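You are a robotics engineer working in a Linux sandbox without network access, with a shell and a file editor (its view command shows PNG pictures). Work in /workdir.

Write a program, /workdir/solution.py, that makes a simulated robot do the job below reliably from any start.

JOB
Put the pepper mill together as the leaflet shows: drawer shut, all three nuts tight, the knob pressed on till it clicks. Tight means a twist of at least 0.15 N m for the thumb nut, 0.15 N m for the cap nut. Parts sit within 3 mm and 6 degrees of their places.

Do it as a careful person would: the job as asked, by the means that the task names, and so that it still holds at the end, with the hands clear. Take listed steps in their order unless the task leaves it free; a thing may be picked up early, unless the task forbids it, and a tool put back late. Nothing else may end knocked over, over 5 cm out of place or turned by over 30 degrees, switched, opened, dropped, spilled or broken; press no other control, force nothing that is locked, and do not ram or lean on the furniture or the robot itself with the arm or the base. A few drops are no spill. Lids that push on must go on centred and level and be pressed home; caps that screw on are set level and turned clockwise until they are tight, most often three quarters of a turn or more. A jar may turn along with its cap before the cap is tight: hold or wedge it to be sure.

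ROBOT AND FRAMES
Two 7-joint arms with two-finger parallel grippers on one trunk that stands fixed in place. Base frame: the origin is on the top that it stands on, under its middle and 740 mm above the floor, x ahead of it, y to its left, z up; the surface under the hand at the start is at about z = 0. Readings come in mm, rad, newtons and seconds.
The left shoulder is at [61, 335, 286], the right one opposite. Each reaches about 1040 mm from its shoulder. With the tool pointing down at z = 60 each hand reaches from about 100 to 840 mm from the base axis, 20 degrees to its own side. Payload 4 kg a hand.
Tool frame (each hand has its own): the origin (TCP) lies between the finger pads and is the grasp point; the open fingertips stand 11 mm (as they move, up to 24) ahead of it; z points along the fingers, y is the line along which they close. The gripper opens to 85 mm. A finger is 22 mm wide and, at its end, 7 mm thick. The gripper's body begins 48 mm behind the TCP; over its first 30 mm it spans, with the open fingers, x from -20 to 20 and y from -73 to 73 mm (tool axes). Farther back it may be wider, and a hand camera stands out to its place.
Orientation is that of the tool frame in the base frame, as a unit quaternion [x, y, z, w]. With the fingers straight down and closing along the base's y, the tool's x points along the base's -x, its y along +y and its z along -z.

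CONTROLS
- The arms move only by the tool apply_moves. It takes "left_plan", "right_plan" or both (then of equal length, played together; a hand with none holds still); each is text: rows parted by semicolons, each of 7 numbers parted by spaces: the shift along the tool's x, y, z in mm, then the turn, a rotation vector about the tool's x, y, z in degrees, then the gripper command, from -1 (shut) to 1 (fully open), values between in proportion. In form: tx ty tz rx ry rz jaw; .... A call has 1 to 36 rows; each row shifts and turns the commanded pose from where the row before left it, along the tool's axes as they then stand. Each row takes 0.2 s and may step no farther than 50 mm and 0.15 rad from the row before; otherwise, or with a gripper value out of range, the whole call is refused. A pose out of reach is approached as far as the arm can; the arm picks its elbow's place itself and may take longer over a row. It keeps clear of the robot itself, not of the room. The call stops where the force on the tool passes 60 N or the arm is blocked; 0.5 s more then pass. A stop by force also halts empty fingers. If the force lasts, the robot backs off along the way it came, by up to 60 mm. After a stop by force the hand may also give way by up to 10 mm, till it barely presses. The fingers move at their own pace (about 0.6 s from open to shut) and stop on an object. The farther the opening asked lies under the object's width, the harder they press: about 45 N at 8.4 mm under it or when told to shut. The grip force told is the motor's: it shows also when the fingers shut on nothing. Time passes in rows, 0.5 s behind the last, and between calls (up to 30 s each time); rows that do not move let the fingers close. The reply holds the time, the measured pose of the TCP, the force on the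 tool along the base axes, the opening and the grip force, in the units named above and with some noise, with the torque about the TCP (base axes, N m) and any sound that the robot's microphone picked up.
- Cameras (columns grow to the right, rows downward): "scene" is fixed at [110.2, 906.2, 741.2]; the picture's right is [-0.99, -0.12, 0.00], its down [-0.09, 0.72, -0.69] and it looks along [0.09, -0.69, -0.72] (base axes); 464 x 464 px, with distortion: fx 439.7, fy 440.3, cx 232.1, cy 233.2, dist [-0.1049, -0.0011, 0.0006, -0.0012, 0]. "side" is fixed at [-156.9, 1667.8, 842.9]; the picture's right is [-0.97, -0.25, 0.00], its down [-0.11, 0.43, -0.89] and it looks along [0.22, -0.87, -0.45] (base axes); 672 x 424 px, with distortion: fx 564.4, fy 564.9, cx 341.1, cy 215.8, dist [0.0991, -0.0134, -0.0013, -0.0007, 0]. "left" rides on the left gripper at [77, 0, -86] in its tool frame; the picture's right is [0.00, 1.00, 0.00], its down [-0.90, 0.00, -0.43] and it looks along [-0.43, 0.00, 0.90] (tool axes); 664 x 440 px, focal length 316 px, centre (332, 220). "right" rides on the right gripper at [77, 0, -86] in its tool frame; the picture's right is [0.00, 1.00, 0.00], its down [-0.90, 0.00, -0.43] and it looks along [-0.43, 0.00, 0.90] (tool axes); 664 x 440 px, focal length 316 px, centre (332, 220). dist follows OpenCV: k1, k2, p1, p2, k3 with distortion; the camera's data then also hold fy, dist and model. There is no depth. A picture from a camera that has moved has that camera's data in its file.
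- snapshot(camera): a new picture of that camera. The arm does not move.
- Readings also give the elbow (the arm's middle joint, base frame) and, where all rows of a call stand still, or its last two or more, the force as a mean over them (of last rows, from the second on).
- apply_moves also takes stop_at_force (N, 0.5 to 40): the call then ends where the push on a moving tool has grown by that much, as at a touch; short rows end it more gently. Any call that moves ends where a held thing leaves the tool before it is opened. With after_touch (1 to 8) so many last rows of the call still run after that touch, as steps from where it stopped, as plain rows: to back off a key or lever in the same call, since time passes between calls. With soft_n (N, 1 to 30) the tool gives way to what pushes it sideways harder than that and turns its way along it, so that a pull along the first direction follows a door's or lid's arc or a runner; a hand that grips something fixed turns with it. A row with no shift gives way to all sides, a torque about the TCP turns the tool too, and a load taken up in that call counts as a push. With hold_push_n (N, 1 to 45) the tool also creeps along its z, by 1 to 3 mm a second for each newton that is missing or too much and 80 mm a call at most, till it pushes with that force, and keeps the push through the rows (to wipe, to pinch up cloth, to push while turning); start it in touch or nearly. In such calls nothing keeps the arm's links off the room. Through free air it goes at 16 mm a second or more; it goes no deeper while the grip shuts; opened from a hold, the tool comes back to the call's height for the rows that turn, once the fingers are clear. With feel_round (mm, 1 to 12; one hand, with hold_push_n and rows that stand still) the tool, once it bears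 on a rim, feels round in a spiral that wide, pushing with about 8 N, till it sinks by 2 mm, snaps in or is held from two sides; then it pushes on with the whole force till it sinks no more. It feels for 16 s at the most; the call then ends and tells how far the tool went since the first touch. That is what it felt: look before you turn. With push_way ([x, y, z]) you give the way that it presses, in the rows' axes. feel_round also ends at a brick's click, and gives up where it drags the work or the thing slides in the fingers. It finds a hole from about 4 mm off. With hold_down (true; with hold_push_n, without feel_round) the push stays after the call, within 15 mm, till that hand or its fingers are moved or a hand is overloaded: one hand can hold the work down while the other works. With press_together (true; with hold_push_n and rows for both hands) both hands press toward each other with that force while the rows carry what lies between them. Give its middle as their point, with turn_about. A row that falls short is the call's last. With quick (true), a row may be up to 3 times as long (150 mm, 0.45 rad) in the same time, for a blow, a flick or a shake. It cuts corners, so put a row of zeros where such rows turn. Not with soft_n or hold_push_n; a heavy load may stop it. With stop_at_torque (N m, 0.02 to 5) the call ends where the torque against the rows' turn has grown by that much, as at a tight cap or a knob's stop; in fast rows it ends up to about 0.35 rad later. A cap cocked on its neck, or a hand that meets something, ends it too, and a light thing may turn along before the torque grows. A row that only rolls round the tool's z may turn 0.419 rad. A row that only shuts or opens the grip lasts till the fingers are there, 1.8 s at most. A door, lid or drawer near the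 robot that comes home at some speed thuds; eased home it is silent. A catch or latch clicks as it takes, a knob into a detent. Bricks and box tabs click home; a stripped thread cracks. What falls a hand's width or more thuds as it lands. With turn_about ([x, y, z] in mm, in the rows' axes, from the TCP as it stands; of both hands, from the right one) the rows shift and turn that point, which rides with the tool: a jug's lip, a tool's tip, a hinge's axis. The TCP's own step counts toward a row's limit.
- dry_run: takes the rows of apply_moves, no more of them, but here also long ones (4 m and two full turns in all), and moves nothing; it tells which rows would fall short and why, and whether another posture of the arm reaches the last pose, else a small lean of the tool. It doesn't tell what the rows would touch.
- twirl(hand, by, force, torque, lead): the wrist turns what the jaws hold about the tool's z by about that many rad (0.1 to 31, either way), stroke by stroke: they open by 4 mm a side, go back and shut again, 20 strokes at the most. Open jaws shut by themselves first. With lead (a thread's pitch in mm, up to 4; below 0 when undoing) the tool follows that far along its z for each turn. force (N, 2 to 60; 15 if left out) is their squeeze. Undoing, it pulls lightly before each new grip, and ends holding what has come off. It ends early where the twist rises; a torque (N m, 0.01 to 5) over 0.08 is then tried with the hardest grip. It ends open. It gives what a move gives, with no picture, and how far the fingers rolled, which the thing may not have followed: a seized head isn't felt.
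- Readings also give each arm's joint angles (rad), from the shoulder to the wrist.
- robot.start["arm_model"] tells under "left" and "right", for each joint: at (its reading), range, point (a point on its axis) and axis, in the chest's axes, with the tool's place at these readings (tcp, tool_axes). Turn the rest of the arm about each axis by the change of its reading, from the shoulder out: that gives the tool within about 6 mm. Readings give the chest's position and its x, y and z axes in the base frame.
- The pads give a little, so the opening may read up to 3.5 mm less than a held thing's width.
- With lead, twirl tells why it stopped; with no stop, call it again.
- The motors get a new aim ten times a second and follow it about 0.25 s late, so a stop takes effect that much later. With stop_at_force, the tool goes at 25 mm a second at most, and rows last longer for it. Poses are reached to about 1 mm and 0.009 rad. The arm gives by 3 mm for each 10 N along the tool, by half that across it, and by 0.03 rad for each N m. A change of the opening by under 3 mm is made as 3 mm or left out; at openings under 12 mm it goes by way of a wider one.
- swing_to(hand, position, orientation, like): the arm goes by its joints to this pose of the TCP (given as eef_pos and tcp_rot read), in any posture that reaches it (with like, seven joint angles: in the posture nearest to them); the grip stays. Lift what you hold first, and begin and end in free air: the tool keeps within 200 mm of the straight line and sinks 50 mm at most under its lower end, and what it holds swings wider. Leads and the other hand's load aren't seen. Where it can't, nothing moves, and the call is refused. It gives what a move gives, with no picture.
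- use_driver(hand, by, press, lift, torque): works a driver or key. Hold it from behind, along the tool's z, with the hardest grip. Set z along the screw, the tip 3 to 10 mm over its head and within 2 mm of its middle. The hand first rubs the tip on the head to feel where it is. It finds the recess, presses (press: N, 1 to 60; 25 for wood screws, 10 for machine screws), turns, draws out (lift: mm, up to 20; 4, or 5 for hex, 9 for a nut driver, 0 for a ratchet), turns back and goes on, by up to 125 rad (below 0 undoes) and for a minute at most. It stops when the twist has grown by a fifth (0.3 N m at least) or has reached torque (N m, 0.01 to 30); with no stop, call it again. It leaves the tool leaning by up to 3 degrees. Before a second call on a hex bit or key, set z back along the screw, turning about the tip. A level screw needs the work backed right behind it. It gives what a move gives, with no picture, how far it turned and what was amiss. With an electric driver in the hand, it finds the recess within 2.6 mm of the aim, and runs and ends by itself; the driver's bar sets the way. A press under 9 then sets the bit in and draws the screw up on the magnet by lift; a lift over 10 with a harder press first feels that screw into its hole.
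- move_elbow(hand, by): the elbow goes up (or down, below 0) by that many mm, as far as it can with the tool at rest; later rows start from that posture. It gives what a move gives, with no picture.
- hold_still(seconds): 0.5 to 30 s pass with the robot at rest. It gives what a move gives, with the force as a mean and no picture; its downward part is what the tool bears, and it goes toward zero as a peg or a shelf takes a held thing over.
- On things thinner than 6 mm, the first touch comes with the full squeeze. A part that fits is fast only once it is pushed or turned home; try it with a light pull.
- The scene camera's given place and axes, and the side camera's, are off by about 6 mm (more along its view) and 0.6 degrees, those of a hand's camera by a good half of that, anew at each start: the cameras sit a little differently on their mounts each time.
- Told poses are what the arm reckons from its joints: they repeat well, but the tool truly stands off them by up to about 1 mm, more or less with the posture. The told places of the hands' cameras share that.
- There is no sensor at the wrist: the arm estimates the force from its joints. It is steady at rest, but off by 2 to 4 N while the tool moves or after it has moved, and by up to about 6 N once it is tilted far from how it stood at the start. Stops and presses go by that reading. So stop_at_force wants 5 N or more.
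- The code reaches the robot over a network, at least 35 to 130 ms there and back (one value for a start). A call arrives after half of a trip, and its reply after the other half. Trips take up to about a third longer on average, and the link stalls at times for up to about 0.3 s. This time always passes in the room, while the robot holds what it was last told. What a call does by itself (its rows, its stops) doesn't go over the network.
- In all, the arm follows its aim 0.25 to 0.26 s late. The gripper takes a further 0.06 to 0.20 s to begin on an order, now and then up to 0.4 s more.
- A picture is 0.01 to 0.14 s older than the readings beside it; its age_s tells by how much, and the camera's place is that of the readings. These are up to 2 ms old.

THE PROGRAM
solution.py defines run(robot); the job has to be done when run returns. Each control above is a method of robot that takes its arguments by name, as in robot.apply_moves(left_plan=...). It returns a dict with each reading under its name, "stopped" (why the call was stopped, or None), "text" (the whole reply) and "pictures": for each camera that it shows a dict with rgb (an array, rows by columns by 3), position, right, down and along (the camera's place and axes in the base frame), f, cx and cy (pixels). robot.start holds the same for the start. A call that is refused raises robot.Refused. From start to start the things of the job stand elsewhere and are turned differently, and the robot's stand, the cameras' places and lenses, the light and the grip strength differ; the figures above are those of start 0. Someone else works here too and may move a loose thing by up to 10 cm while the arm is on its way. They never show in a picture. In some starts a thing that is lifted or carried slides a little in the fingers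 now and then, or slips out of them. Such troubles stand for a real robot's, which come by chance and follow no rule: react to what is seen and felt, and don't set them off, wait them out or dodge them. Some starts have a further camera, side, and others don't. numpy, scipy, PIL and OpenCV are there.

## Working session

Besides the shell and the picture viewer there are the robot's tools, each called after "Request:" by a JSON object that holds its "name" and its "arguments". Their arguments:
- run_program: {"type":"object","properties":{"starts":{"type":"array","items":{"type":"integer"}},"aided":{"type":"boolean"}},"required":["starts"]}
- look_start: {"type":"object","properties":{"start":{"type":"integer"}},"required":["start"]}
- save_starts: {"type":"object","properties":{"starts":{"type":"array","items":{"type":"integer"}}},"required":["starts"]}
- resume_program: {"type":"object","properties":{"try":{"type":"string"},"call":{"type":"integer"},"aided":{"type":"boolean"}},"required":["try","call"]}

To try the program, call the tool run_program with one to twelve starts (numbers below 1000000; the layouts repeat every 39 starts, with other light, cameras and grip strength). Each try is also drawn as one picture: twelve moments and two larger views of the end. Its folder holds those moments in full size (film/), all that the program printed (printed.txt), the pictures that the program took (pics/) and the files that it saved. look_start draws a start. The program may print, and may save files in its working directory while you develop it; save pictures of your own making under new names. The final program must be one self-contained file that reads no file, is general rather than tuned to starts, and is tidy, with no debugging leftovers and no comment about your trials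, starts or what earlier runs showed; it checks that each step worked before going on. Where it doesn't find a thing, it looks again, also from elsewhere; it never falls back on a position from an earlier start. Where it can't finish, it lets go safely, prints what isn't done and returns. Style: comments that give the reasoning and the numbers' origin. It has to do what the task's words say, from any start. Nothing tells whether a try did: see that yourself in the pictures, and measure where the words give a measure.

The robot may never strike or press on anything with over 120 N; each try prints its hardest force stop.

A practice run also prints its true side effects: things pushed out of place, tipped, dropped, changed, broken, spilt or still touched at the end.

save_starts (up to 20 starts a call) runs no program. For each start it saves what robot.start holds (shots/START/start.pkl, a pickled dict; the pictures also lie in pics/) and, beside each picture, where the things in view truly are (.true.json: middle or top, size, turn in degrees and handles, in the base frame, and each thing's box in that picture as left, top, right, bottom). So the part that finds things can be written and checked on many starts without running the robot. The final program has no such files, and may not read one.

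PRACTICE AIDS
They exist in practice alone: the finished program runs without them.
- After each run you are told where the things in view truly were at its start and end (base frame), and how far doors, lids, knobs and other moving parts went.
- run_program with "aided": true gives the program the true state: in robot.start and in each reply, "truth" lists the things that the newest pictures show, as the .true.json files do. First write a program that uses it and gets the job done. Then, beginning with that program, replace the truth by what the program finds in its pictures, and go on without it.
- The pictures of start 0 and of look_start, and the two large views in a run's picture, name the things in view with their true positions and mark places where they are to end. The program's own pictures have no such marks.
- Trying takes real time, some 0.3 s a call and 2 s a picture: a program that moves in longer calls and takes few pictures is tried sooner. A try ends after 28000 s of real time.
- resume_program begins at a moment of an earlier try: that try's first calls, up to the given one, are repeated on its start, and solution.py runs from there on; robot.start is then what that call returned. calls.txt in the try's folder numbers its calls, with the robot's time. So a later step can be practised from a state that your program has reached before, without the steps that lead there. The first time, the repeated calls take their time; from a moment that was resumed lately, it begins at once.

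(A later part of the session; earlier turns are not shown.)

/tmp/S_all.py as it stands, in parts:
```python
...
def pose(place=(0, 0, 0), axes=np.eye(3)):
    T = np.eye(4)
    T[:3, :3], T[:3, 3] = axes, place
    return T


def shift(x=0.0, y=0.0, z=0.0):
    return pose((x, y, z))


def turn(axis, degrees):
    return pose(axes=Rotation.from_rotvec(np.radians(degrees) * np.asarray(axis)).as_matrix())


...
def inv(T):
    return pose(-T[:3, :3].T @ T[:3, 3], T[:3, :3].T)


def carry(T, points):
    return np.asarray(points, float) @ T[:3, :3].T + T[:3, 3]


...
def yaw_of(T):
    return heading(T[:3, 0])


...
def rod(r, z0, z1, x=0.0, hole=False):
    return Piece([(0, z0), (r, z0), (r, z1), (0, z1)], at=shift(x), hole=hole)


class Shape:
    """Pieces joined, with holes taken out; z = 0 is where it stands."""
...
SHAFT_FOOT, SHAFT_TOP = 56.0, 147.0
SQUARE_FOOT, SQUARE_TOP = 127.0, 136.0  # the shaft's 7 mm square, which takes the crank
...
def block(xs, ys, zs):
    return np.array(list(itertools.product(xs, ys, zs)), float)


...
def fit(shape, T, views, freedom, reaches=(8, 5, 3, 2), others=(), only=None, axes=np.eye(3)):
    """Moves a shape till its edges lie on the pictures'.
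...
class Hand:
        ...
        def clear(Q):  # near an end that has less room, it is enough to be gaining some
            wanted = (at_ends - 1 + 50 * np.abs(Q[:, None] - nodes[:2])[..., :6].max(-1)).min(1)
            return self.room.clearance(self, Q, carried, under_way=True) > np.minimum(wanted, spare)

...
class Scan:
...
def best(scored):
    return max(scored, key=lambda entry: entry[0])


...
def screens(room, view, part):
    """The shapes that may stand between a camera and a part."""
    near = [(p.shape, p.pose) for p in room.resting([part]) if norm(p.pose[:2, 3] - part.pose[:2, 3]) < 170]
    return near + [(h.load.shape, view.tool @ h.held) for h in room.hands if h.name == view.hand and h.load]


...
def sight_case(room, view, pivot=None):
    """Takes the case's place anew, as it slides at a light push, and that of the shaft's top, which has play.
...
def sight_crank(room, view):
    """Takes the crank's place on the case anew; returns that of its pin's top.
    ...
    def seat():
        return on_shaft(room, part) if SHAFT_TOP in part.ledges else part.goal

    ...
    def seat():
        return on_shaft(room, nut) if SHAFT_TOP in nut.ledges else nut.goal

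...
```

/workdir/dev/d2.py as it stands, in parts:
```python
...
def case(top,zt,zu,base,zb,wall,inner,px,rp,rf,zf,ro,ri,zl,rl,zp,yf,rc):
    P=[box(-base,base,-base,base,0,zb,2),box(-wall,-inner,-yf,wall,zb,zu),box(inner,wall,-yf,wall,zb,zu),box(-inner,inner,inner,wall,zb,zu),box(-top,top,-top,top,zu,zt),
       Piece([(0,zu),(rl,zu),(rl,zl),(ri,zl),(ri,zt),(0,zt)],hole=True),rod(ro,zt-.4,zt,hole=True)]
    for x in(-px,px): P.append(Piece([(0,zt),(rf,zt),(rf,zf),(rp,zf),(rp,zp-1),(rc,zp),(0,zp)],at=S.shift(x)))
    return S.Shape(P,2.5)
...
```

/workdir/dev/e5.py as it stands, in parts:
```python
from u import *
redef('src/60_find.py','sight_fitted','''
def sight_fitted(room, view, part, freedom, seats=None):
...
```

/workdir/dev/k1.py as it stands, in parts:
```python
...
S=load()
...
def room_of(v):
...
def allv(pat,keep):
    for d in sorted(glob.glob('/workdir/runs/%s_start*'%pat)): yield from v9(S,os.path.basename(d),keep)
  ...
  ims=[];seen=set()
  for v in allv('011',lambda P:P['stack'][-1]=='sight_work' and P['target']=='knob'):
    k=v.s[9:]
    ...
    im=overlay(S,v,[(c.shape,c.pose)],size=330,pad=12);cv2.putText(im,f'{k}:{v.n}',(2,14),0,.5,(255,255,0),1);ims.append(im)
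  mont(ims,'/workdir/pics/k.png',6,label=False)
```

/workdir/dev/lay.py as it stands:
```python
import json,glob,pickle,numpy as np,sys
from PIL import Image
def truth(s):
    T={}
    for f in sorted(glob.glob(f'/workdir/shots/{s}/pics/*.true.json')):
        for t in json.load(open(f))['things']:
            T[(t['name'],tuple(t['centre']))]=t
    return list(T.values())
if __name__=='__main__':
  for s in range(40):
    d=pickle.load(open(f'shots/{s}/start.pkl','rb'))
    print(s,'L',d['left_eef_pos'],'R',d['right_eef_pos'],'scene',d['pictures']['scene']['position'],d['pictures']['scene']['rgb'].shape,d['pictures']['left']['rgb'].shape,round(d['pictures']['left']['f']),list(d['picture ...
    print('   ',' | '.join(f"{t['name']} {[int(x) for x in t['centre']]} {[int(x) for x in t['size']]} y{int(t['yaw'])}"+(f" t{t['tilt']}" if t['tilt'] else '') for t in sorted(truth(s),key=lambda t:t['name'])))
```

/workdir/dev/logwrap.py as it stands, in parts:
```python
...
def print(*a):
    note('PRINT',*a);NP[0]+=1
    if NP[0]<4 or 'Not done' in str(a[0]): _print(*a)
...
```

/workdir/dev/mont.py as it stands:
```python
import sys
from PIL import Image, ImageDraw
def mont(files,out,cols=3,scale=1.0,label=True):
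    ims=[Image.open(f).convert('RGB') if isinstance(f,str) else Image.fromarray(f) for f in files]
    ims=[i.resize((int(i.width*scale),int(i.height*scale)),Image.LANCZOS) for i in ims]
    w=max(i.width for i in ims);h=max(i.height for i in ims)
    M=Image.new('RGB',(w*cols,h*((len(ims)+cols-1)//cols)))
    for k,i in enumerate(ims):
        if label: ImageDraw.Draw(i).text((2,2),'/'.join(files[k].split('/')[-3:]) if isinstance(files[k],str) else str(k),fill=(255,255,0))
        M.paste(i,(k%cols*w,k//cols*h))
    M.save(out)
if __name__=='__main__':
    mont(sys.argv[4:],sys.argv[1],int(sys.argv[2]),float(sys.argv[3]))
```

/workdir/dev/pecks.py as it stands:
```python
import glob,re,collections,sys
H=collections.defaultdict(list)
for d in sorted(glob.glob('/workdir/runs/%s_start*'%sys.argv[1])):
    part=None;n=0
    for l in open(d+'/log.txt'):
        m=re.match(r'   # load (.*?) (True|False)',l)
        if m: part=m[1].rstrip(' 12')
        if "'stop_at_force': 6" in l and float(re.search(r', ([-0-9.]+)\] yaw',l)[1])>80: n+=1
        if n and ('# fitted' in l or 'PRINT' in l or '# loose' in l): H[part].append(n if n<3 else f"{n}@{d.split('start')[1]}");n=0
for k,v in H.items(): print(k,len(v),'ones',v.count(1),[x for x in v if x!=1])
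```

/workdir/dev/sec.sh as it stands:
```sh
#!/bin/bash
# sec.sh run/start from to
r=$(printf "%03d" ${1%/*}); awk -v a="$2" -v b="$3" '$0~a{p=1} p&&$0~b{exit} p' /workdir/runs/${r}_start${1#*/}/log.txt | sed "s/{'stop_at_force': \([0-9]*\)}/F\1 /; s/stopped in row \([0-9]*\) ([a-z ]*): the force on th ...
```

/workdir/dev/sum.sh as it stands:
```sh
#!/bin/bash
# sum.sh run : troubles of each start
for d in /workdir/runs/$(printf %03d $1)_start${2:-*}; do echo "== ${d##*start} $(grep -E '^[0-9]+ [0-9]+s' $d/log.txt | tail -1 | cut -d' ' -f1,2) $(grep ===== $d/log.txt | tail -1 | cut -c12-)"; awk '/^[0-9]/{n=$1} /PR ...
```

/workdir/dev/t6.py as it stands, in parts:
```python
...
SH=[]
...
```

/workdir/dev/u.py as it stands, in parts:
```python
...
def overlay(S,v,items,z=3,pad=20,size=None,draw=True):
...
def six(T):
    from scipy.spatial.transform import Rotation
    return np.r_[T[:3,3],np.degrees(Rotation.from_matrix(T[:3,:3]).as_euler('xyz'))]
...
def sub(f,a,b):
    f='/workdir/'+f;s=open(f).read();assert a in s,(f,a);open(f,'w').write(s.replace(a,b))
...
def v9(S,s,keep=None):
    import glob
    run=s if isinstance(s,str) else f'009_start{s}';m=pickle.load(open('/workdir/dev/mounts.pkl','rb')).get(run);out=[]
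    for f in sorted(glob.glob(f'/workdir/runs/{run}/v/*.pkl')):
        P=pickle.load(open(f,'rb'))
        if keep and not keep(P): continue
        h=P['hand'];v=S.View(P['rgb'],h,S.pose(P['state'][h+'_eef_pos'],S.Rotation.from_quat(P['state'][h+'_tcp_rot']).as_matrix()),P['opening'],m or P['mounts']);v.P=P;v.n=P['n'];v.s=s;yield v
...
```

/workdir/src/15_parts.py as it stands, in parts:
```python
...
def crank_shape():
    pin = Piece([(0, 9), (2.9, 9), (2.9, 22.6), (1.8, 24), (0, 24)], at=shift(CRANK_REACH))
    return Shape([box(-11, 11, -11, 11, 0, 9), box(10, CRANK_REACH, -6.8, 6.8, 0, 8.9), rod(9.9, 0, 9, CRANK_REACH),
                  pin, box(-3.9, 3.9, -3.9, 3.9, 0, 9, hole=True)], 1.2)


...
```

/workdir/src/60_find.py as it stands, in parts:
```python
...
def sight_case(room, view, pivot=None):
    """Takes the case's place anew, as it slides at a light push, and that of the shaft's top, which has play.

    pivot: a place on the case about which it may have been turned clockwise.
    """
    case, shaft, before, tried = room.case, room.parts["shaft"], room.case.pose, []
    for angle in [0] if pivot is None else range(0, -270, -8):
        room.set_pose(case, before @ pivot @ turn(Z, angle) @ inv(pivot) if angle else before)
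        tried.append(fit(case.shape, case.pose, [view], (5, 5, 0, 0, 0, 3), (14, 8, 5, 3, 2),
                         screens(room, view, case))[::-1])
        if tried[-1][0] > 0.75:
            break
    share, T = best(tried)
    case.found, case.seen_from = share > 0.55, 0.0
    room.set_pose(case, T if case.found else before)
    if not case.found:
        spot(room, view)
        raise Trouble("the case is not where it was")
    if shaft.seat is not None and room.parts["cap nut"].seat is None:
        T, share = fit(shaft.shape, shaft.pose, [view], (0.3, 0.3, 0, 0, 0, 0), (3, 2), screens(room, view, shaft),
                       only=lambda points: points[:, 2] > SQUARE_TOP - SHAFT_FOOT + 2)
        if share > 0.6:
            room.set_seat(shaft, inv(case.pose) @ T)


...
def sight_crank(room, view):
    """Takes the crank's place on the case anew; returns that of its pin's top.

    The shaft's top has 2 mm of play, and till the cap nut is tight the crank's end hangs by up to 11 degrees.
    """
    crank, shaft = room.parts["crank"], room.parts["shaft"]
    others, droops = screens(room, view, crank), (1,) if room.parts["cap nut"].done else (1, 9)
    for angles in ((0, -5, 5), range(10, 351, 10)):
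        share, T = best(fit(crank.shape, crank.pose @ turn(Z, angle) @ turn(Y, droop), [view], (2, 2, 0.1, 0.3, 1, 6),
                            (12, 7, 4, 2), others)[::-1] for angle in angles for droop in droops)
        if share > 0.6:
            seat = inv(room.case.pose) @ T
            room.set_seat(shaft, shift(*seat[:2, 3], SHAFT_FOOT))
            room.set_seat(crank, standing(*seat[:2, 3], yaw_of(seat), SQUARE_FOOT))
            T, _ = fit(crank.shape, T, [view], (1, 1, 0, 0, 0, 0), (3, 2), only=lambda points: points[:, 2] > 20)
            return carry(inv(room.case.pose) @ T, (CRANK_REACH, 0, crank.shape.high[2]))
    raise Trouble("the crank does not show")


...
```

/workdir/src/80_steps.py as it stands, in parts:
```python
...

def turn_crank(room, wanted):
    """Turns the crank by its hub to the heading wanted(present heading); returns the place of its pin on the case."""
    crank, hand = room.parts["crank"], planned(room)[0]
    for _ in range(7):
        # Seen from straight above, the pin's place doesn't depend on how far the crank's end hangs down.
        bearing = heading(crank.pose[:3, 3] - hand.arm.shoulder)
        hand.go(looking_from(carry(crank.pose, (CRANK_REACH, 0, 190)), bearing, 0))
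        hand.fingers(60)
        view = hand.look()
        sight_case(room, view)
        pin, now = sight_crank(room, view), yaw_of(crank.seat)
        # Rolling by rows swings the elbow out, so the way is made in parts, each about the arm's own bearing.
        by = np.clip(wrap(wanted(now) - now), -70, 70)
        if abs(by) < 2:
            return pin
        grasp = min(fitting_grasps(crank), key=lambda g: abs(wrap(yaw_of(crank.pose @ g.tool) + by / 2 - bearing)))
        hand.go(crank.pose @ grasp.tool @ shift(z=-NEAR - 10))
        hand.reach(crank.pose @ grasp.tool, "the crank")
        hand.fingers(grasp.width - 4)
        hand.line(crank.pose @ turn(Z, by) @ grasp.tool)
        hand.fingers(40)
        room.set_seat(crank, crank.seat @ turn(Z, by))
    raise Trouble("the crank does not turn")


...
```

```bash
cd /workdir && N=16 W=110 dev/sum.sh 13; python3 dev/pecks.py 013
```

```text
== 32 616 1629s shut_drawer
  56 make_room: the hopper has slipped out of the left hand
  66 SETTLE hopper 0.86 lean 0 [-0.3, -0.7, 0.2] 0
  95 make_room: the hopper or a neighbour of it has been moved
  123 SETTLE drawer 0.83 lean 0 [0.8, -0.2, 0.2] 0
  181 stack: the ring burr has slipped out of the left hand
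  193 SETTLE ring burr 0.9 lean 0 [-0.1, -0.5, 0.0] 0
== 34 779 1940s shut_drawer
  131 stack: the ring burr or a neighbour of it has been moved
  158 SETTLE ring burr 0.91 lean 0 [-0.0, 0.0, 0.0] 0
  166 stack: the ring burr or a neighbour of it has been moved
  319 thumb_nuts: the thumb nut 2 is not where it was
  687 fit_knob: the knob catches 13 mm over its place
== 35 572 1562s shut_drawer
  432 SETTLE cap nut 0.93 lean 0 [-0.5, 0.4, -0.7] 0
== 36 527 1342s shut_drawer
== 37 593 1667s shut_drawer
== 39 639 1831s shut_drawer
  289 SETTLE thumb nut 2 0.99 lean 0 [-0.2, -0.0, -0.1] 0
== 40 388 713s stack hopper
  55 make_room: the ring burr has slipped out of the left hand
  65 SETTLE ring burr 0.91 lean 0 [0.6, -0.1, -0.1] 0
  151 stack: the ring burr has slipped out of the right hand
  161 SETTLE ring burr 0.83 lean 0 [0.7, -0.1, -0.0] 0
  236 stack: the hopper does not sit as it should
  387 Stopping, as not found: hopper. Not done: hopper, bridge, thumb nut 1, thumb nut 2, spacer, crank, cap n
== 43 715 2034s shut_drawer
  200 REFUSED swing_to it found no way there; nothing moved
  200 stack: no clear way for the left hand
== 45 568 1452s shut_drawer
  93 SETTLE ring burr 0.86 lean 0 [0.0, 0.4, -0.0] 0
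  121 SETTLE drawer 0.84 lean 0 [0.1, 0.1, -0.0] 0
== 47 573 1451s shut_drawer
  9 BAD spot cap nut [424.7, 392.1, -0.5] 0 0
  23 BAD spot crank [-3.3, 1.6, -0.0] 0 180
  451 SETTLE cap nut 0.99 lean 0 [0.3, -0.4, -0.7] 0
== 56 514 1360s stack spacer
  59 make_room: the hopper or a neighbour of it has been moved
  131 slide_drawer: the case is not where it was
  139 slide_drawer: the drawer is not in the case
  161 SETTLE drawer 0.92 lean 0 [-0.5, 1.6, -0.1] 0
  513 stack: no way to move the spacer
  513 stack: no way to move the spacer
  513 stack: no way to move the spacer
  513 stack: no way to move the spacer
  513 stack: no way to move the spacer
  513 stack: no way to move the spacer
  513 stack: no way to move the spacer
  513 stack: no way to move the spacer
  513 stack: no way to move the spacer
  513 stack: no way to move the spacer
  513 Stopping, as 10 tries at stack have failed. Not done: spacer, crank, cap nut, knob
== 60 559 1500s shut_drawer
  140 stack: the hopper has slipped out of the left hand
  152 SETTLE hopper 0.62 lean 0 [1.7, -0.4, -0.1] 0
  160 stack: the hopper or a neighbour of it has been moved
  187 SETTLE hopper 0.88 lean 0 [-0.4, 0.2, 0.1] 0
ring burr 12 ones 12 []
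shaft 12 ones 12 []
hopper 12 ones 12 []
bridge 11 ones 0 [2, 2, 2, 2, 2, 2, 2, 2, 2, 2, 2]
thumb nut 22 ones 22 []
spacer 10 ones 1 [2, 2, 2, 2, 2, 2, 2, 2, 2]
crank 10 ones 10 []
cap nut 10 ones 7 ['13@36', '22@43', 2]
knob 11 ones 8 ['32@34', '13@34', 2]
case 5 ones 5 []
```

```bash
cd /workdir/dev && W=150 ./sec.sh 13/40 "===== stack hopper" "PRINT" | tail -4; echo; W=150 ./sec.sh 13/56 "===== slide" "===== stack" | grep -E "#" | head -24; echo;  W=150 ./sec.sh 13/34 "===== fit_knob" "===== shut" | grep -E "#" ; echo; W=150 ./sec.sh 13/43 "===== fit_cap" "fitted" | grep -E "#|F6" | cut -c1-130| awk '/#/||NR%3==0'; W=150 ./sec.sh 13/36 "===== fit_cap" "fitted" | grep -E "#"
```

```text
235 413s apply l [330.4 -0.5 202.7] yaw-129.9 tilt0.6 F[-0.2 0.1 1.0] Tz0.06 w82.1 
236 snap left
   # case [0.89 0.82] moved [0.54 0.0 -0.02] [-0.4 0.0 -0.5] [-0.47 0.25]
   # fitted hopper 0.8 [-1.73 0.28 -4.18 2.25 1.58 0.0] true off [0.4 -1.0 -0.0] 0

   # ===== slide_drawer
   # loose drawer [0.77] [0.4 1.1 -0.2] 0
   # loose drawer [0.86] [0.2 0.8 -0.2] 0
   # load drawer True 0.74 0.77 [0.57 -0.05 -0.01] [-0.43 -0.11 -0.37] before [0.2 0.8 -0.1] 0 after [0.6 0.6 -0.1]
   # loose drawer [0.84] [0.4 0.6 -0.2] 0
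   # loose drawer [0.81] [0.3 1.1 -0.2] 0
   # loose drawer [0.69] [0.2 1.1 -0.2] 0
   # load drawer True 0.52 0.63 [0.11 0.17 -0.19] [-0.26 0.05 0.04] before [-0.5 2.0 4.0] 5 after [-0.6 2.0 4.1]
   # case [0.95] moved [-0.51 1.19 -0.35] [-0.6 0.5 -0.5] 
   # load drawer True 0.48 0.62 [0.37 0.09 -0.05] [-0.29 -0.03 0.28] before [-0.0 2.4 6.2] 7 after [-0.2 2.1 6.2]
   # case [0.35 0.0 0.0] moved [0.0 0.0 0.0] [-15.6 -98.5 -0.5] 
   # PRINT slide_drawer: the case is not where it was
   # spot case
   # case [0.87] moved [-0.99 0.18 -0.02] [0.2 1.6 -0.5] 
   # fitted drawer 0.46 None true off [-14.9 -103.1 -9.8] 0
   # PRINT slide_drawer: the drawer is not in the case
   # spot spacer*
   # spot drawer
   # front [0.89 0.77 0.89 0.74 0.94 0.21] 0
   # SETTLE drawer 0.92 lean 0 [-0.5 1.6 -0.1] 0
   # loose drawer [0.93] [0.1 1.1 -0.1] 0
   # loose drawer [0.94] [-0.5 1.5 -0.1] 0
   # load drawer True 0.73 0.87 [1.33 0.05 0.12] [-1.43 0.04 0.01] before [-1.0 1.7 1.8] 2 after [-1.1 0.9 1.7]
   # case [0.93] moved [-0.64 -0.64 -0.02] [-0.8 1.0 -0.5] 

   # ===== fit_knob
   # case [0.98] moved [-0.01 0.03 -0.03] [0.2 0.0 -0.5] [1.1 0.74]
   # crank 0.87 0.69 [62.82 31.08] 24.7 [1.49 2.07] -1 2
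   # case [0.94] moved [-0.06 -0.15 -0.08] [0.1 0.2 -0.5] [1.49 2.07]
   # crank 0.84 0.79 [70.29 0.42] -0.18 [2.23 0.23] 0 3
   # loose knob [0.6] [0.8 0.6 -0.0] 0
   # loose knob [0.58] [0.6 0.3 -0.0] 0
   # load knob True 1.0 1.0 [-0.12 -0.24 0.03] [0.02 0.02 0.01] before [0.7 0.0 -0.2] 0 after [0.8 0.2 -0.3]
   # loose knob [0.56] [0.8 -0.1 0.0] 0
   # loose knob [0.66] [1.1 -0.7 0.0] 0
   # loose knob [0.48] [1.1 -0.5 0.0] 0
   # load knob True 0.78 0.89 [0.23 -0.47 -0.05] [0.08 0.03 0.01] before [-0.2 -0.0 0.0] 0 after [0.0 -0.5 0.0]
   # case [0.86] moved [-0.79 0.45 0.22] [1.0 0.5 -0.5] [2.23 0.23]
   # load knob True 0.97 0.74 [-0.17 0.17 0.0] [-0.02 0.0 -0.0] before [-0.4 -0.8 -0.2] 0 after [-0.4 -0.6 -0.2]
   # case [0.88] moved [0.28 -0.3 0.04] [0.6 0.4 -0.5] [2.23 0.23]
   # load knob True 0.91 0.82 [0.03 -0.02 -0.02] [-0.0 -0.02 -0.0] before [0.4 -0.6 -0.5] 0 after [0.4 -0.6 -0.4]
   # case [0.88] moved [0.18 0.52 -0.07] [0.8 -0.0 -0.5] [2.23 0.23]
   # PRINT fit_knob: the knob catches 13 mm over its place
   # load knob True 0.78 0.81 [0.22 -0.04 0.01] [0.01 0.0 0.02] before [0.0 -1.0 -0.2] 0 after [-0.0 -1.2 -0.2]
   # loose knob [0.42] [0.2 0.4 -0.0] 0
   # case [0.93] moved [0.81 -0.5 -0.12] [-0.1 -0.3 -0.5] [2.23 0.23]
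   # crank 0.85 0.92 [70.57 7.11] 4.96 [2.49 1.28] -1 3
   # case [0.96] moved [-0.17 0.12 -0.02] [0.1 -0.3 -0.5] [2.49 1.28]
   # crank 0.81 0.71 [70.69 1.33] 0.04 [2.52 1.31] -1 3
   # loose knob [0.67] [0.3 0.2 -0.0] 0
   # loose knob [0.47] [0.5 0.6 -0.0] 0
   # load knob True 0.89 0.86 [0.37 -0.32 -0.06] [0.0 0.02 0.0] before [0.1 -0.2 -0.0] 0 after [0.1 -0.7 0.1]
   # case [0.88] moved [-0.82 0.31 0.08] [0.9 0.2 -0.5] [2.52 1.31]
   # load knob True 0.8 0.83 [0.11 -0.11 -0.1] [-0.04 -0.0 0.0] before [0.1 0.0 -0.2] 0 after [0.1 -0.1 -0.1]
   # case [0.89] moved [-0.14 -0.14 0.1] [0.9 0.4 -0.5] [2.52 1.31]
   # load knob True 0.84 0.83 [0.03 0.02 -0.09] [-0.01 -0.03 0.0] before [0.0 -0.0 -0.1] 0 after [0.0 -0.0 -0.0]
   # case [0.88] moved [-0.04 0.02 -0.05] [0.9 0.4 -0.5] [2.52 1.31]
   # case [0.86] moved [0.11 -0.03 0.04] [0.8 0.3 -0.5] [2.52 1.31]
   # fitted knob 0.94 [0.98 0.32 0.57 -0.34 3.16 -0.01] true off [-0.8 -1.8 -0.2] 3

   # ===== fit_cap
   # loose cap nut [0.77] [1.5 -1.6 -0.5] 0
   # loose cap nut [0.68] [1.4 -1.6 -0.5] 0
   # load cap nut True 1.0 1.0 [-0.2 0.21 0.07] [-0.0 -0.02 0.01] before [1.1 -1.6 -0.2] 0 after [0.9 -1.5 -0.2]
   # loose cap nut [0.7] [0.6 -1.4 -0.5] 0
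   # loose cap nut [0.76] [0.9 -0.3 -0.5] 0
   # loose cap nut [0.68] [1.1 -0.5 -0.5] 0
   # load cap nut True 1.0 1.0 [-0.16 0.18 0.06] [0.01 0.01 -0.0] before [0.6 0.1 0.3] 0 after [0.5 -0.1 0.2]
   # case [0.85 0.34] moved [-0.28 0.02 -0.03] [0.2 0.1 -0.5] [-0.11 -0.11]
   # load cap nut True 1.0 0.97 [0.09 0.02 0.02] [-0.0 0.01 0.0] before [1.4 -0.3 -0.1] 0 after [1.5 -0.3 -0.1]
   # case [0.88 0.6] moved [0.17 -0.06 -0.03] [0.4 0.0 -0.5] [-0.1 -0.24]
541 1456s apply r F6 [348.9 -201.3 174.7] yaw12.6 tilt0.0 F[0.6 -1.8 1.0] Tz-0.11 w21.5 !! STOP 6
547 1464s apply r F6 [348.8 -202.6 174.7] yaw12.6 tilt0.0 F[0.0 -1.9 0.6] Tz-0.01 w21.5 !! STOP 6
   # load cap nut True 1.0 1.0 [-0.01 0.01 0.01] [-0.01 0.01 0.0] before [0.9 -0.0 -0.2] 0 after [0.9 -0.0 -0.2]
   # case [0.88 0.34] moved [-0.14 0.06 0.05] [0.2 0.1 -0.5] [-0.1 -0.24]
559 1478s apply r F6 [349.2 -202.3 174.9] yaw12.6 tilt0.0 F[0.2 -1.4 0.7] Tz-0.20 w21.5 !! STOP 5
565 1486s apply r F6 [347.8 -202.1 175.0] yaw12.6 tilt0.0 F[0.4 -2.7 0.5] Tz-0.17 w21.5 !! STOP 6
571 1494s apply r F6 [349.2 -200.9 175.0] yaw12.6 tilt0.0 F[1.1 -1.4 1.0] Tz-0.20 w21.5 !! STOP 6
577 1502s apply r F6 [346.9 -202.0 174.7] yaw12.6 tilt0.0 F[2.6 -1.4 -0.9] Tz-0.08 w21.5 !! STOP 5
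583 1511s apply r F6 [349.3 -202.9 171.4] yaw12.6 tilt0.0 F[-0.2 -1.0 2.3] Tz-0.10 w21.5 !! STOP 8
   # case [0.84] moved [0.12 -0.04 -0.0] [0.3 0.1 -0.5] [-0.1 -0.24]
   # ===== fit_cap
   # loose cap nut [0.55] [-0.6 0.0 -0.5] 0
   # loose cap nut [0.54] [-0.3 -0.0 -0.5] 0
   # load cap nut True 0.77 0.9 [-0.18 0.0 0.04] [0.01 0.02 -0.0] before [0.2 0.5 -0.4] 0 after [0.2 0.3 -0.4]
   # case [0.82 0.42] moved [-0.04 0.28 0.07] [0.1 0.7 -0.5] [1.37 0.43]
   # load cap nut True 0.98 0.95 [-0.04 -0.02 -0.0] [-0.0 -0.0 0.0] before [-0.1 0.1 -0.5] 0 after [-0.2 0.1 -0.5]
   # case [0.84 0.0] moved [0.25 -0.2 -0.01] [-0.2 0.5 -0.5] [1.37 0.43]
   # load cap nut True 0.93 0.95 [0.05 -0.0 -0.02] [0.0 -0.01 0.0] before [-0.2 -0.1 0.3] 0 after [-0.2 -0.0 0.3]
   # case [0.89 0.0] moved [-0.14 -0.02 0.0] [-0.2 0.6 -0.5] [1.37 0.43]
   # case [0.81] moved [-0.23 0.06 0.02] [-0.0 0.8 -0.5] [1.37 0.43]
```

```bash
cd /workdir/dev && W=150 ./sec.sh 13/34 "===== fit_knob" "===== shut" | grep -E "F6" | sed 's/.*F6 \[//; s/\] yaw.*//' | tr '\n' ';'; echo; for s in 36 37 39 43 45 47 60 32 35; do W=150 ./sec.sh 13/$s "===== fit_knob" "===== shut" | grep -E "F6|F28" | sed 's/.*F[0-9]* \[//; s/\] yaw.*//' | awk '$3>100{printf "%s ", $3}'; echo -n "| "; done; cat > k7.py <<'EOF'
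from k1 import *
ims=[]
for v in allv('013',lambda P:P['stack'][-1]=='sight_work' and P['target']=='cap nut' or P['stack'][-1]=='leave' and P['target']=='crank'):
    if v.s[9:] not in('43','36','45') or len([1 for i in ims if i[0]==v.s])>2: continue
    room=room_of(v);S.sight_case(room,v);p=room.parts['shaft']
    top=S.Shape([S.rod(2.9,81,91)],1)
    im=overlay(S,v,[(top,p.pose)],size=220,pad=22);cv2.putText(im,f'{v.s[9:]}:{v.n}',(2,14),0,.5,(255,255,0),1);ims.append((v.s,im))
for v in allv('013',lambda P:P['stack'][-1]=='turn_crank' and 'fit_knob' in P['stack'] or P['stack'][-1]=='sight_work' and P['target']=='knob'):
    if v.s[9:]!='34' or len(ims)>=18: continue
    room=room_of(v);S.sight_case(room,v)
    if v.P['stack'][-1]=='turn_crank': pin=S.sight_crank(room,v)
    top=S.Shape([S.rod(2.9,-12,-1.4)],1)
    im=overlay(S,v,[(top,room.case.pose@S.pose(pin))],size=220,pad=22);cv2.putText(im,f'{v.s[9:]}:{v.n}{v.hand[0]} z{pin[2]:.0f}',(2,14),0,.5,(255,255,0),1);ims.append((v.s,im))
mont([i[1] for i in ims],'/workdir/pics/k.png',6,label=False)
EOF
python3 k7.py
```

```text
221.7 -320.5 36.8;286.7 -175.2 180.7;288.0 -174.4 181.7;287.8 -174.0 181.5;286.8 -173.7 181.9;286.1 -175.1 180.1;287.5 -175.5 180.4;288.4 -174.8 181.7;288.3 -173.7 181.6;287.5 -174.5 181.5;288.4 -174.6 181.8;287.7 -174.1 181.9;286.8 -174.6 181.9;287.1 -175.0 181.7;287.3 -175.4 181.8;289.2 -174.9 181.8;288.9 -173.3 181.9;287.5 -173.1 181.8;286.4 -173.6 181.8;286.4 -174.3 181.8;286.8 -175.0 181.9;288.0 -176.1 181.8;288.4 -175.3 181.6;289.8 -174.5 181.7;289.2 -173.3 182.1;288.0 -172.4 181.8;286.0 -173.3 181.7;285.8 -174.9 181.9;286.5 -175.7 181.8;287.8 -177.1 181.7;289.3 -175.8 181.9;288.6 -174.3 181.7;287.7 -173.8 181.7;250.0 -249.9 32.9;287.8 -174.9 179.8;289.4 -175.0 181.1;288.2 -174.7 180.7;287.6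 -174.8 180.0;287.2 -175.4 179.4;288.1 -175.8 179.7;289.9 -174.6 181.2;289.4 -173.8 181.1;288.0 -175.1 179.8;289.6 -174.1 181.1;288.8 -173.6 181.2;287.7 -174.5 180.6;287.3 -175.9 168.7;
170.1 188.4 | 169.6 189.7 | 170.7 188.5 | 170.0 188.3 | 170.1 189.2 | 169.2 188.1 | 171.3 189.8 | 169.8 188.6 | 181.2 170.5 189.0 | 
```

View /workdir/pics/k.png

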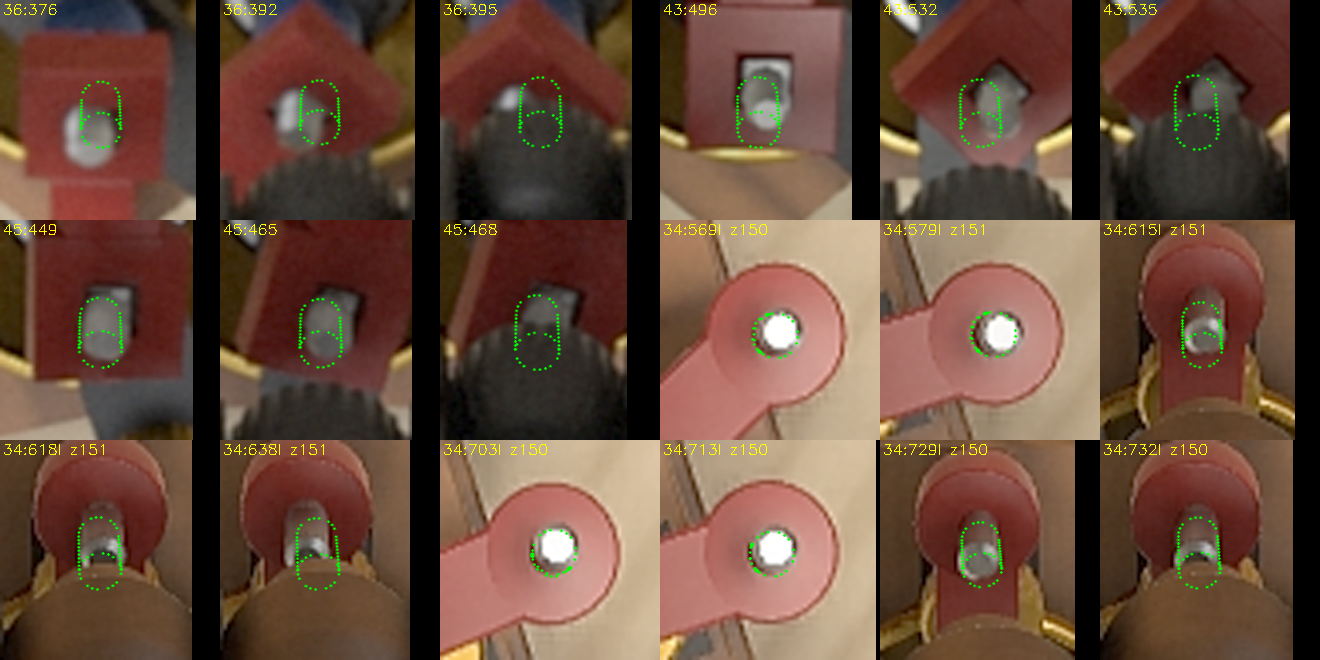

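```bash
cd /workdir/dev && grep -h "fitted knob" ../runs/013*/log.txt | cut -c18-60; cat > k8.py <<'EOF'
from k1 import *
# pin estimates from the top view against the knob's true final place
for d in sorted(glob.glob('/workdir/runs/013_start*')):
    run=os.path.basename(d);V=list(v9(S,run,lambda P:P['stack'][-1]=='turn_crank' and 'fit_knob' in P['stack']))
    if not V: continue
    v=V[-1];room=room_of(v);S.sight_case(room,v);c=room.parts['crank'];P0=c.pose;pin=S.sight_crank(room,v);out=[]
    for fr in ((2,2,.1,1,4,6),(2,2,1,1,4,6)):
        T,s=S.fit(c.shape,P0@S.turn(S.Y,2),[v],fr,(12,7,4,2),S.screens(room,v,c),axes=P0[:3,:3]);L=S.inv(room.case.pose)@T
        out+=[round(s,2),np.round(S.carry(L,(68,0,24))-pin*(1,1,0),1),round(six(L)[4],1)]
    T,s=S.fit(S.Shape([S.rod(2.2,23.9,24,68)],.5),T,[v],(1,1,0,0,0,0),(3,2));out+=[round(s,2),np.round(S.carry(S.inv(room.case.pose)@T,(68,0,24))-pin,1)[:2]]
    print(run[9:],np.round(pin,1),*out,[t['tilt'] for t in v.P['truth'] if t['name']=='crank'])
EOF
python3 k8.py
```

```text
0.87 [0.14, 0.13, 0.13, -0.34, 1.54, -0.01]
0.94 [0.98, 0.32, 0.57, -0.34, 3.16, -0.01]
0.91 [0.59, 0.66, 0.73, 0.29, 2.94, 0.02] t
0.87 [0.26, 0.15, 1.38, 0.37, 1.83, 0.0] tr
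0.98 [-0.02, -0.38, 0.27, 0.01, -0.67, 0.0]
0.89 [0.2, -0.33, 0.55, -0.66, 2.19, -0.01]
0.93 [0.46, 0.17, 0.66, -0.05, 2.2, -0.01] 
0.91 [0.51, 0.31, 0.82, -0.04, 1.57, 0.01] 
0.96 [0.48, -0.16, -0.28, 0.23, 1.95, 0.0] 
0.95 [0.57, -0.47, 1.06, 0.43, 2.52, 0.02] 
32 [ 69.4  -1.1 150.5] 0.74 [  2.3   0.3 142.4] 7.1 0.74 [  0.7   0.2 148.8] 2.8 1.0 [0.3 0.3] [1]
34 [ 70.7   1.3 149.9] 0.74 [ -0.4   0.3 152.1] -0.9 0.81 [ -0.1   0.1 152.3] 0.2 1.0 [0.6 0.5] [3]
35 [ 71.8  -0.5 140.5] 0.81 [ -0.2   0.7 142.1] 7.3 0.7 [ -0.6   0.9 144.1] 6.8 1.0 [-2.3  1. ] [1]
36 [ 71.   -0.1 140.6] 0.72 [ -0.4  -0.6 148.7] 1.9 0.8 [ -0.4  -0.3 149.8] 2.7 0.75 [-0.3 -0.5] [2]
37 [ 70.5   0.8 149.6] 0.75 [  1.1  -0.1 142.5] 7.0 0.76 [  0.6  -0.  144.9] 6.1 1.0 [-1.   0.1] [2]
39 [ 69.2  -0.2 149.9] 0.74 [  0.5   0.4 147.9] 2.6 0.8 [  0.3   0.5 150.1] 2.1 0.68 [-0.3  0.3] [1]
43 [ 72.9  -0.7 141.1] 0.84 [ -0.8  -0.1 143. ] 6.6 0.79 [ -2.7  -0.5 149.6] 2.2 1.0 [-2.7 -0.1] [2]
45 [ 68.7  -0.9 148.4] 0.76 [  2.9   0.3 142.6] 7.0 0.78 [  2.2   0.5 145.4] 5.2 1.0 [0.6 0.3] [1]
47 [ 69.3  -0.2 150.1] 0.76 [  1.1   0.2 147.7] 2.7 0.71 [  1.1   0.2 148.4] 3.0 1.0 [ 0.8 -0. ] [2]
60 [ 69.3  -0.3 149.6] 0.8 [  0.5  -0.2 147.9] 2.6 0.82 [  0.5  -0.1 149. ] 2.9 1.0 [-0.5  0. ] [1]
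```

```bash
cd /workdir/dev && cat > e6.py <<'EOF'
from u import *
sub('src/15_parts.py','(2.9, 22.6), (1.8, 24)','(2.9, 23.2), (2.3, 24)')
sub('src/60_find.py','''(1,) if room.parts["cap nut"].done else (1, 9)''','''(2,) if room.parts["cap nut"].done else (2, 9)''')
sub('src/60_find.py','''(2, 2, 0.1, 0.3, 1, 6),''','''(2, 2, 1, 0.1, 0.1, 6),''')
sub('src/60_find.py','''(1, 1, 0, 0, 0, 0), (3, 2), only=lambda points: points[:, 2] > 20)''','''(1, 1, 0, 0, 0, 0), (4, 3, 2), only=lambda points: points[:, 2] > 23.5)''')
EOF
python3 e6.py; cat > k8.py <<'EOF'
from k1 import *
ims=[]
for step in ('fit_knob','fit_cap'):
  for d in sorted(glob.glob('/workdir/runs/013_start*')):
    run=os.path.basename(d);V=list(v9(S,run,lambda P:P['stack'][-1]=='turn_crank' and step in P['stack'] if step=='fit_knob' else P['stack'][-1]=='sight_work' and P['target']=='cap nut'))
    if not V: continue
    v=V[-1 if step=='fit_knob' else 0];room=room_of(v);S.sight_case(room,v);c=room.parts['crank'];room.parts['cap nut'].done=step=='fit_knob';s0=room.parts['shaft'].seat[:2,3];pin=S.sight_crank(room,v)
    if step=='fit_knob': items=[(S.Shape([S.rod(2.3,-.1,0),S.rod(9.9,-15.1,-15,-.5)],1),room.case.pose@S.pose(pin))]
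    else: items=[(S.Shape([S.rod(2.9,81,91)],1),room.parts['shaft'].pose)];print(run[9:],np.round(s0,1),np.round(c.seat[:2,3],1),round(S.yaw_of(c.seat)),round(pin[2]),[t['tilt'] for t in v.P['truth'] if t['name']=='crank'],end='; ')
    im=overlay(S,v,items,size=190,pad=8 if step=='fit_knob' else 18);cv2.putText(im,f'{v.s[9:]} {pin[0]:.1f} {pin[1]:.1f} {pin[2]:.0f}',(2,14),0,.5,(255,255,0),1);ims.append(im)
mont(ims,'/workdir/pics/k.png',7,label=False)
EOF
python3 k8.py
```

```text
32 [ 0.2 -0.7] [ 0.6 -0.2] 47 142 [11]; 34 [0.5 0.1] [3.  0.9] 30 142 [12]; 35 [-0.  -0.3] [-1.6  0.5] 89 140 [11]; 36 [1.4 0.4] [-0.   1.2] -47 143 [12]; 37 [0.5 0.9] [-1.2  1.4] 118 140 [11]; 39 [0.4 0.2] [ 0.3 -0.6] -43 142 [11]; 43 [-0.1 -0.1] [ 0.  -2.1] -45 141 [12]; /tmp/S_all.py:184: RuntimeWarning: Mean of empty slice.
  self.bulk = cells[self.inside(cells)].mean(0)
numpy/_core/_methods.py:136: RuntimeWarning: invalid value encountered in divide
  ret = um.true_divide(
Traceback (most recent call last):
  File "/workdir/dev/k8.py", line 7, in <module>
    v=V[-1 if step=='fit_knob' else 0];room=room_of(v);S.sight_case(room,v);c=room.parts['crank'];room.parts['cap nut'].done=step=='fit_knob';s0=room.parts['shaft'].seat[:2,3];pin=S.sight_crank(room,v)
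                                                                                                                                                                                    ~~~~~~~~~~~~~^^^^^^^^
  File "/tmp/S_all.py", line 1438, in sight_crank
    raise Trouble("the crank does not show")
S.Trouble: the crank does not show
```

View /workdir/pics/k.png

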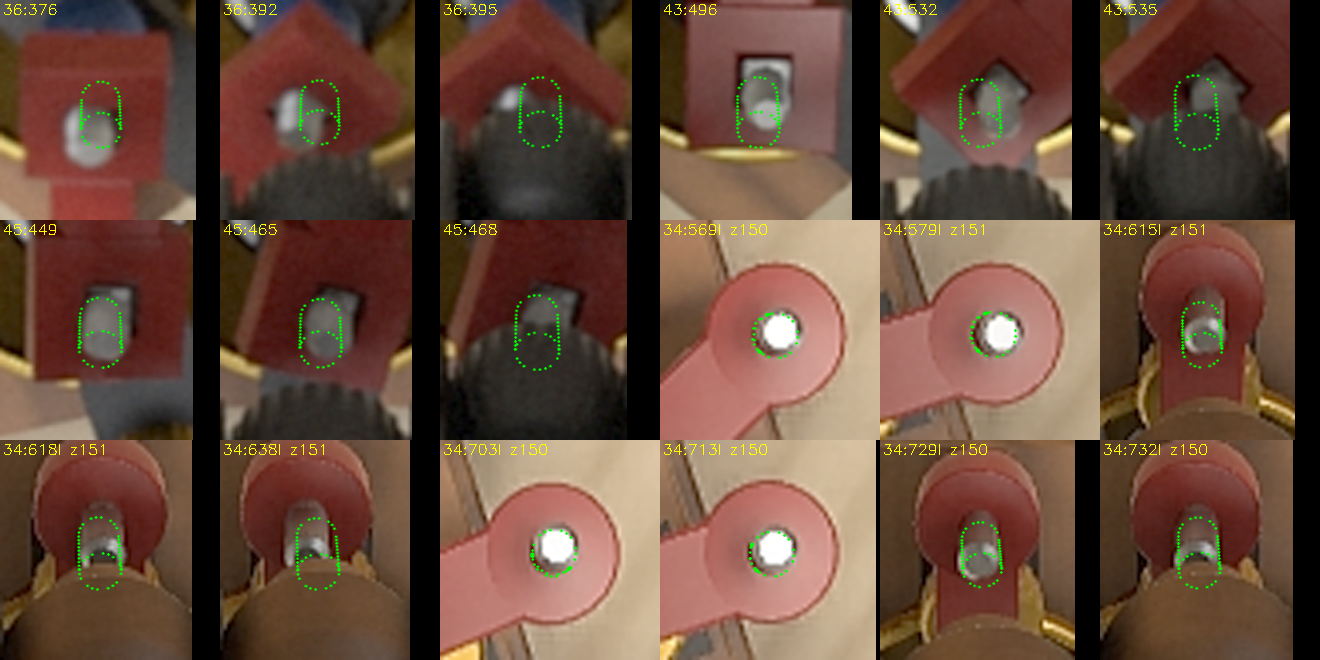

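```bash
cd /workdir/dev && python3 - <<'EOF'
from u import *
sub('src/60_find.py','else (2, 9)','else (2, 7, 11.5)')
sub('dev/k8.py','S.rod(2.3,-.1,0),S.rod(9.9,-15.1,-15,-.5)','S.rod(2.3,-1,0),S.rod(9.9,-16,-15,-.5)')
EOF
rm ../pics/k.png; python3 k8.py
```

```text
32 [ 0.2 -0.7] [ 1.2 -0.4] 47 140 [11]; 34 [0.5 0.1] [2.8 0.8] 29 139 [12]; 35 [-0.  -0.3] [0.3 0.2] 90 140 [11]; 36 [1.4 0.4] [ 2.9 -1.5] -46 138 [12]; 37 [0.5 0.9] [0.4 1.5] 119 140 [11]; 39 [0.4 0.2] [ 0.9 -0.4] -44 140 [11]; 43 [-0.1 -0.1] [ 0.6 -1.9] -46 140 [12]; Traceback (most recent call last):
  File "/workdir/dev/k8.py", line 7, in <module>
    v=V[-1 if step=='fit_knob' else 0];room=room_of(v);S.sight_case(room,v);c=room.parts['crank'];room.parts['cap nut'].done=step=='fit_knob';s0=room.parts['shaft'].seat[:2,3];pin=S.sight_crank(room,v)
                                                                                                                                                                                    ~~~~~~~~~~~~~^^^^^^^^
  File "/tmp/S_all.py", line 1438, in sight_crank
    raise Trouble("the crank does not show")
S.Trouble: the crank does not show
```

View /workdir/pics/k.png

```text
The path /workdir/pics/k.png does not exist. Please provide a valid path.
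```

```bash
cd /workdir/dev && cat > e7.py <<'EOF'
from u import *
sub('src/60_find.py','''    if shaft.seat is not None and room.parts["cap nut"].seat is None:
        T, share = fit(shaft.shape, shaft.pose, [view], (0.3, 0.3, 0, 0, 0, 0), (3, 2), screens(room, view, shaft),
                       only=lambda points: points[:, 2] > SQUARE_TOP - SHAFT_FOOT + 2)
        if share > 0.6:
''','''    if shaft.seat is not None and room.parts["cap nut"].seat is None:
        starts = [shaft.pose] + [case.pose @ shift(*place) for place in block((-2, 0, 2), (-2, 0, 2), [SHAFT_FOOT])]
        share, T = best(fit(shaft.shape, start, [view], (0.5, 0.5, 0, 0, 0, 0), (3, 2), screens(room, view, shaft),
                            lambda points: points[:, 2] > SQUARE_TOP - SHAFT_FOOT + 4)[::-1] for start in starts)
        if share > 0.7:
''')
EOF
cp ../src/60_find.py /tmp/60_before.py; python3 e7.py; cat > k8.py <<'EOF'
from k1 import *
ims=[];SH=[];_f=S.fit
def fit(*a,**k):
    r=_f(*a,**k);SH.append(r[1]);return r
S.fit=fit
for step in ('knob','crank','cap nut'):
  for d in sorted(glob.glob('/workdir/runs/013_start*')):
    run=os.path.basename(d)
    keep={'knob':lambda P:P['stack'][-1]=='turn_crank' and 'fit_knob' in P['stack'],'crank':lambda P:P['stack'][-1]=='leave' and P['target']=='crank','cap nut':lambda P:P['stack'][-1]=='sight_work' and P['target']=='cap nut'}[step]
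    V=list(v9(S,run,keep))
    if not V: continue
    v=V[-1 if step=='knob' else 0];room=room_of(v);SH.clear();S.sight_case(room,v);room.parts['cap nut'].done=step=='knob'
    if step=='knob':
        pin=S.sight_crank(room,v);items=[(S.Shape([S.rod(2.3,-1,0),S.rod(9.9,-16,-15,-.5)],1),room.case.pose@S.pose(pin))];sh=SH[-1]
    else: items=[(S.Shape([S.rod(2.9,81,91)],1),room.parts['shaft'].pose)];pin=room.parts['shaft'].seat[:3,3];sh=max(SH[1:])
    im=overlay(S,v,items,size=135,pad=8 if step=='knob' else 14);cv2.putText(im,f'{v.s[9:]} {pin[0]:.1f} {pin[1]:.1f} {sh:.2f}',(2,12),0,.4,(255,255,0),1);ims.append(im)
mont(ims,'/workdir/pics/k.png',10,label=False)
EOF
python3 k8.py; ls -la ../pics/k.png
```

```text
-rw-r--r-- 1 agent agent 577742 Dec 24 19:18 ../pics/k.png
```

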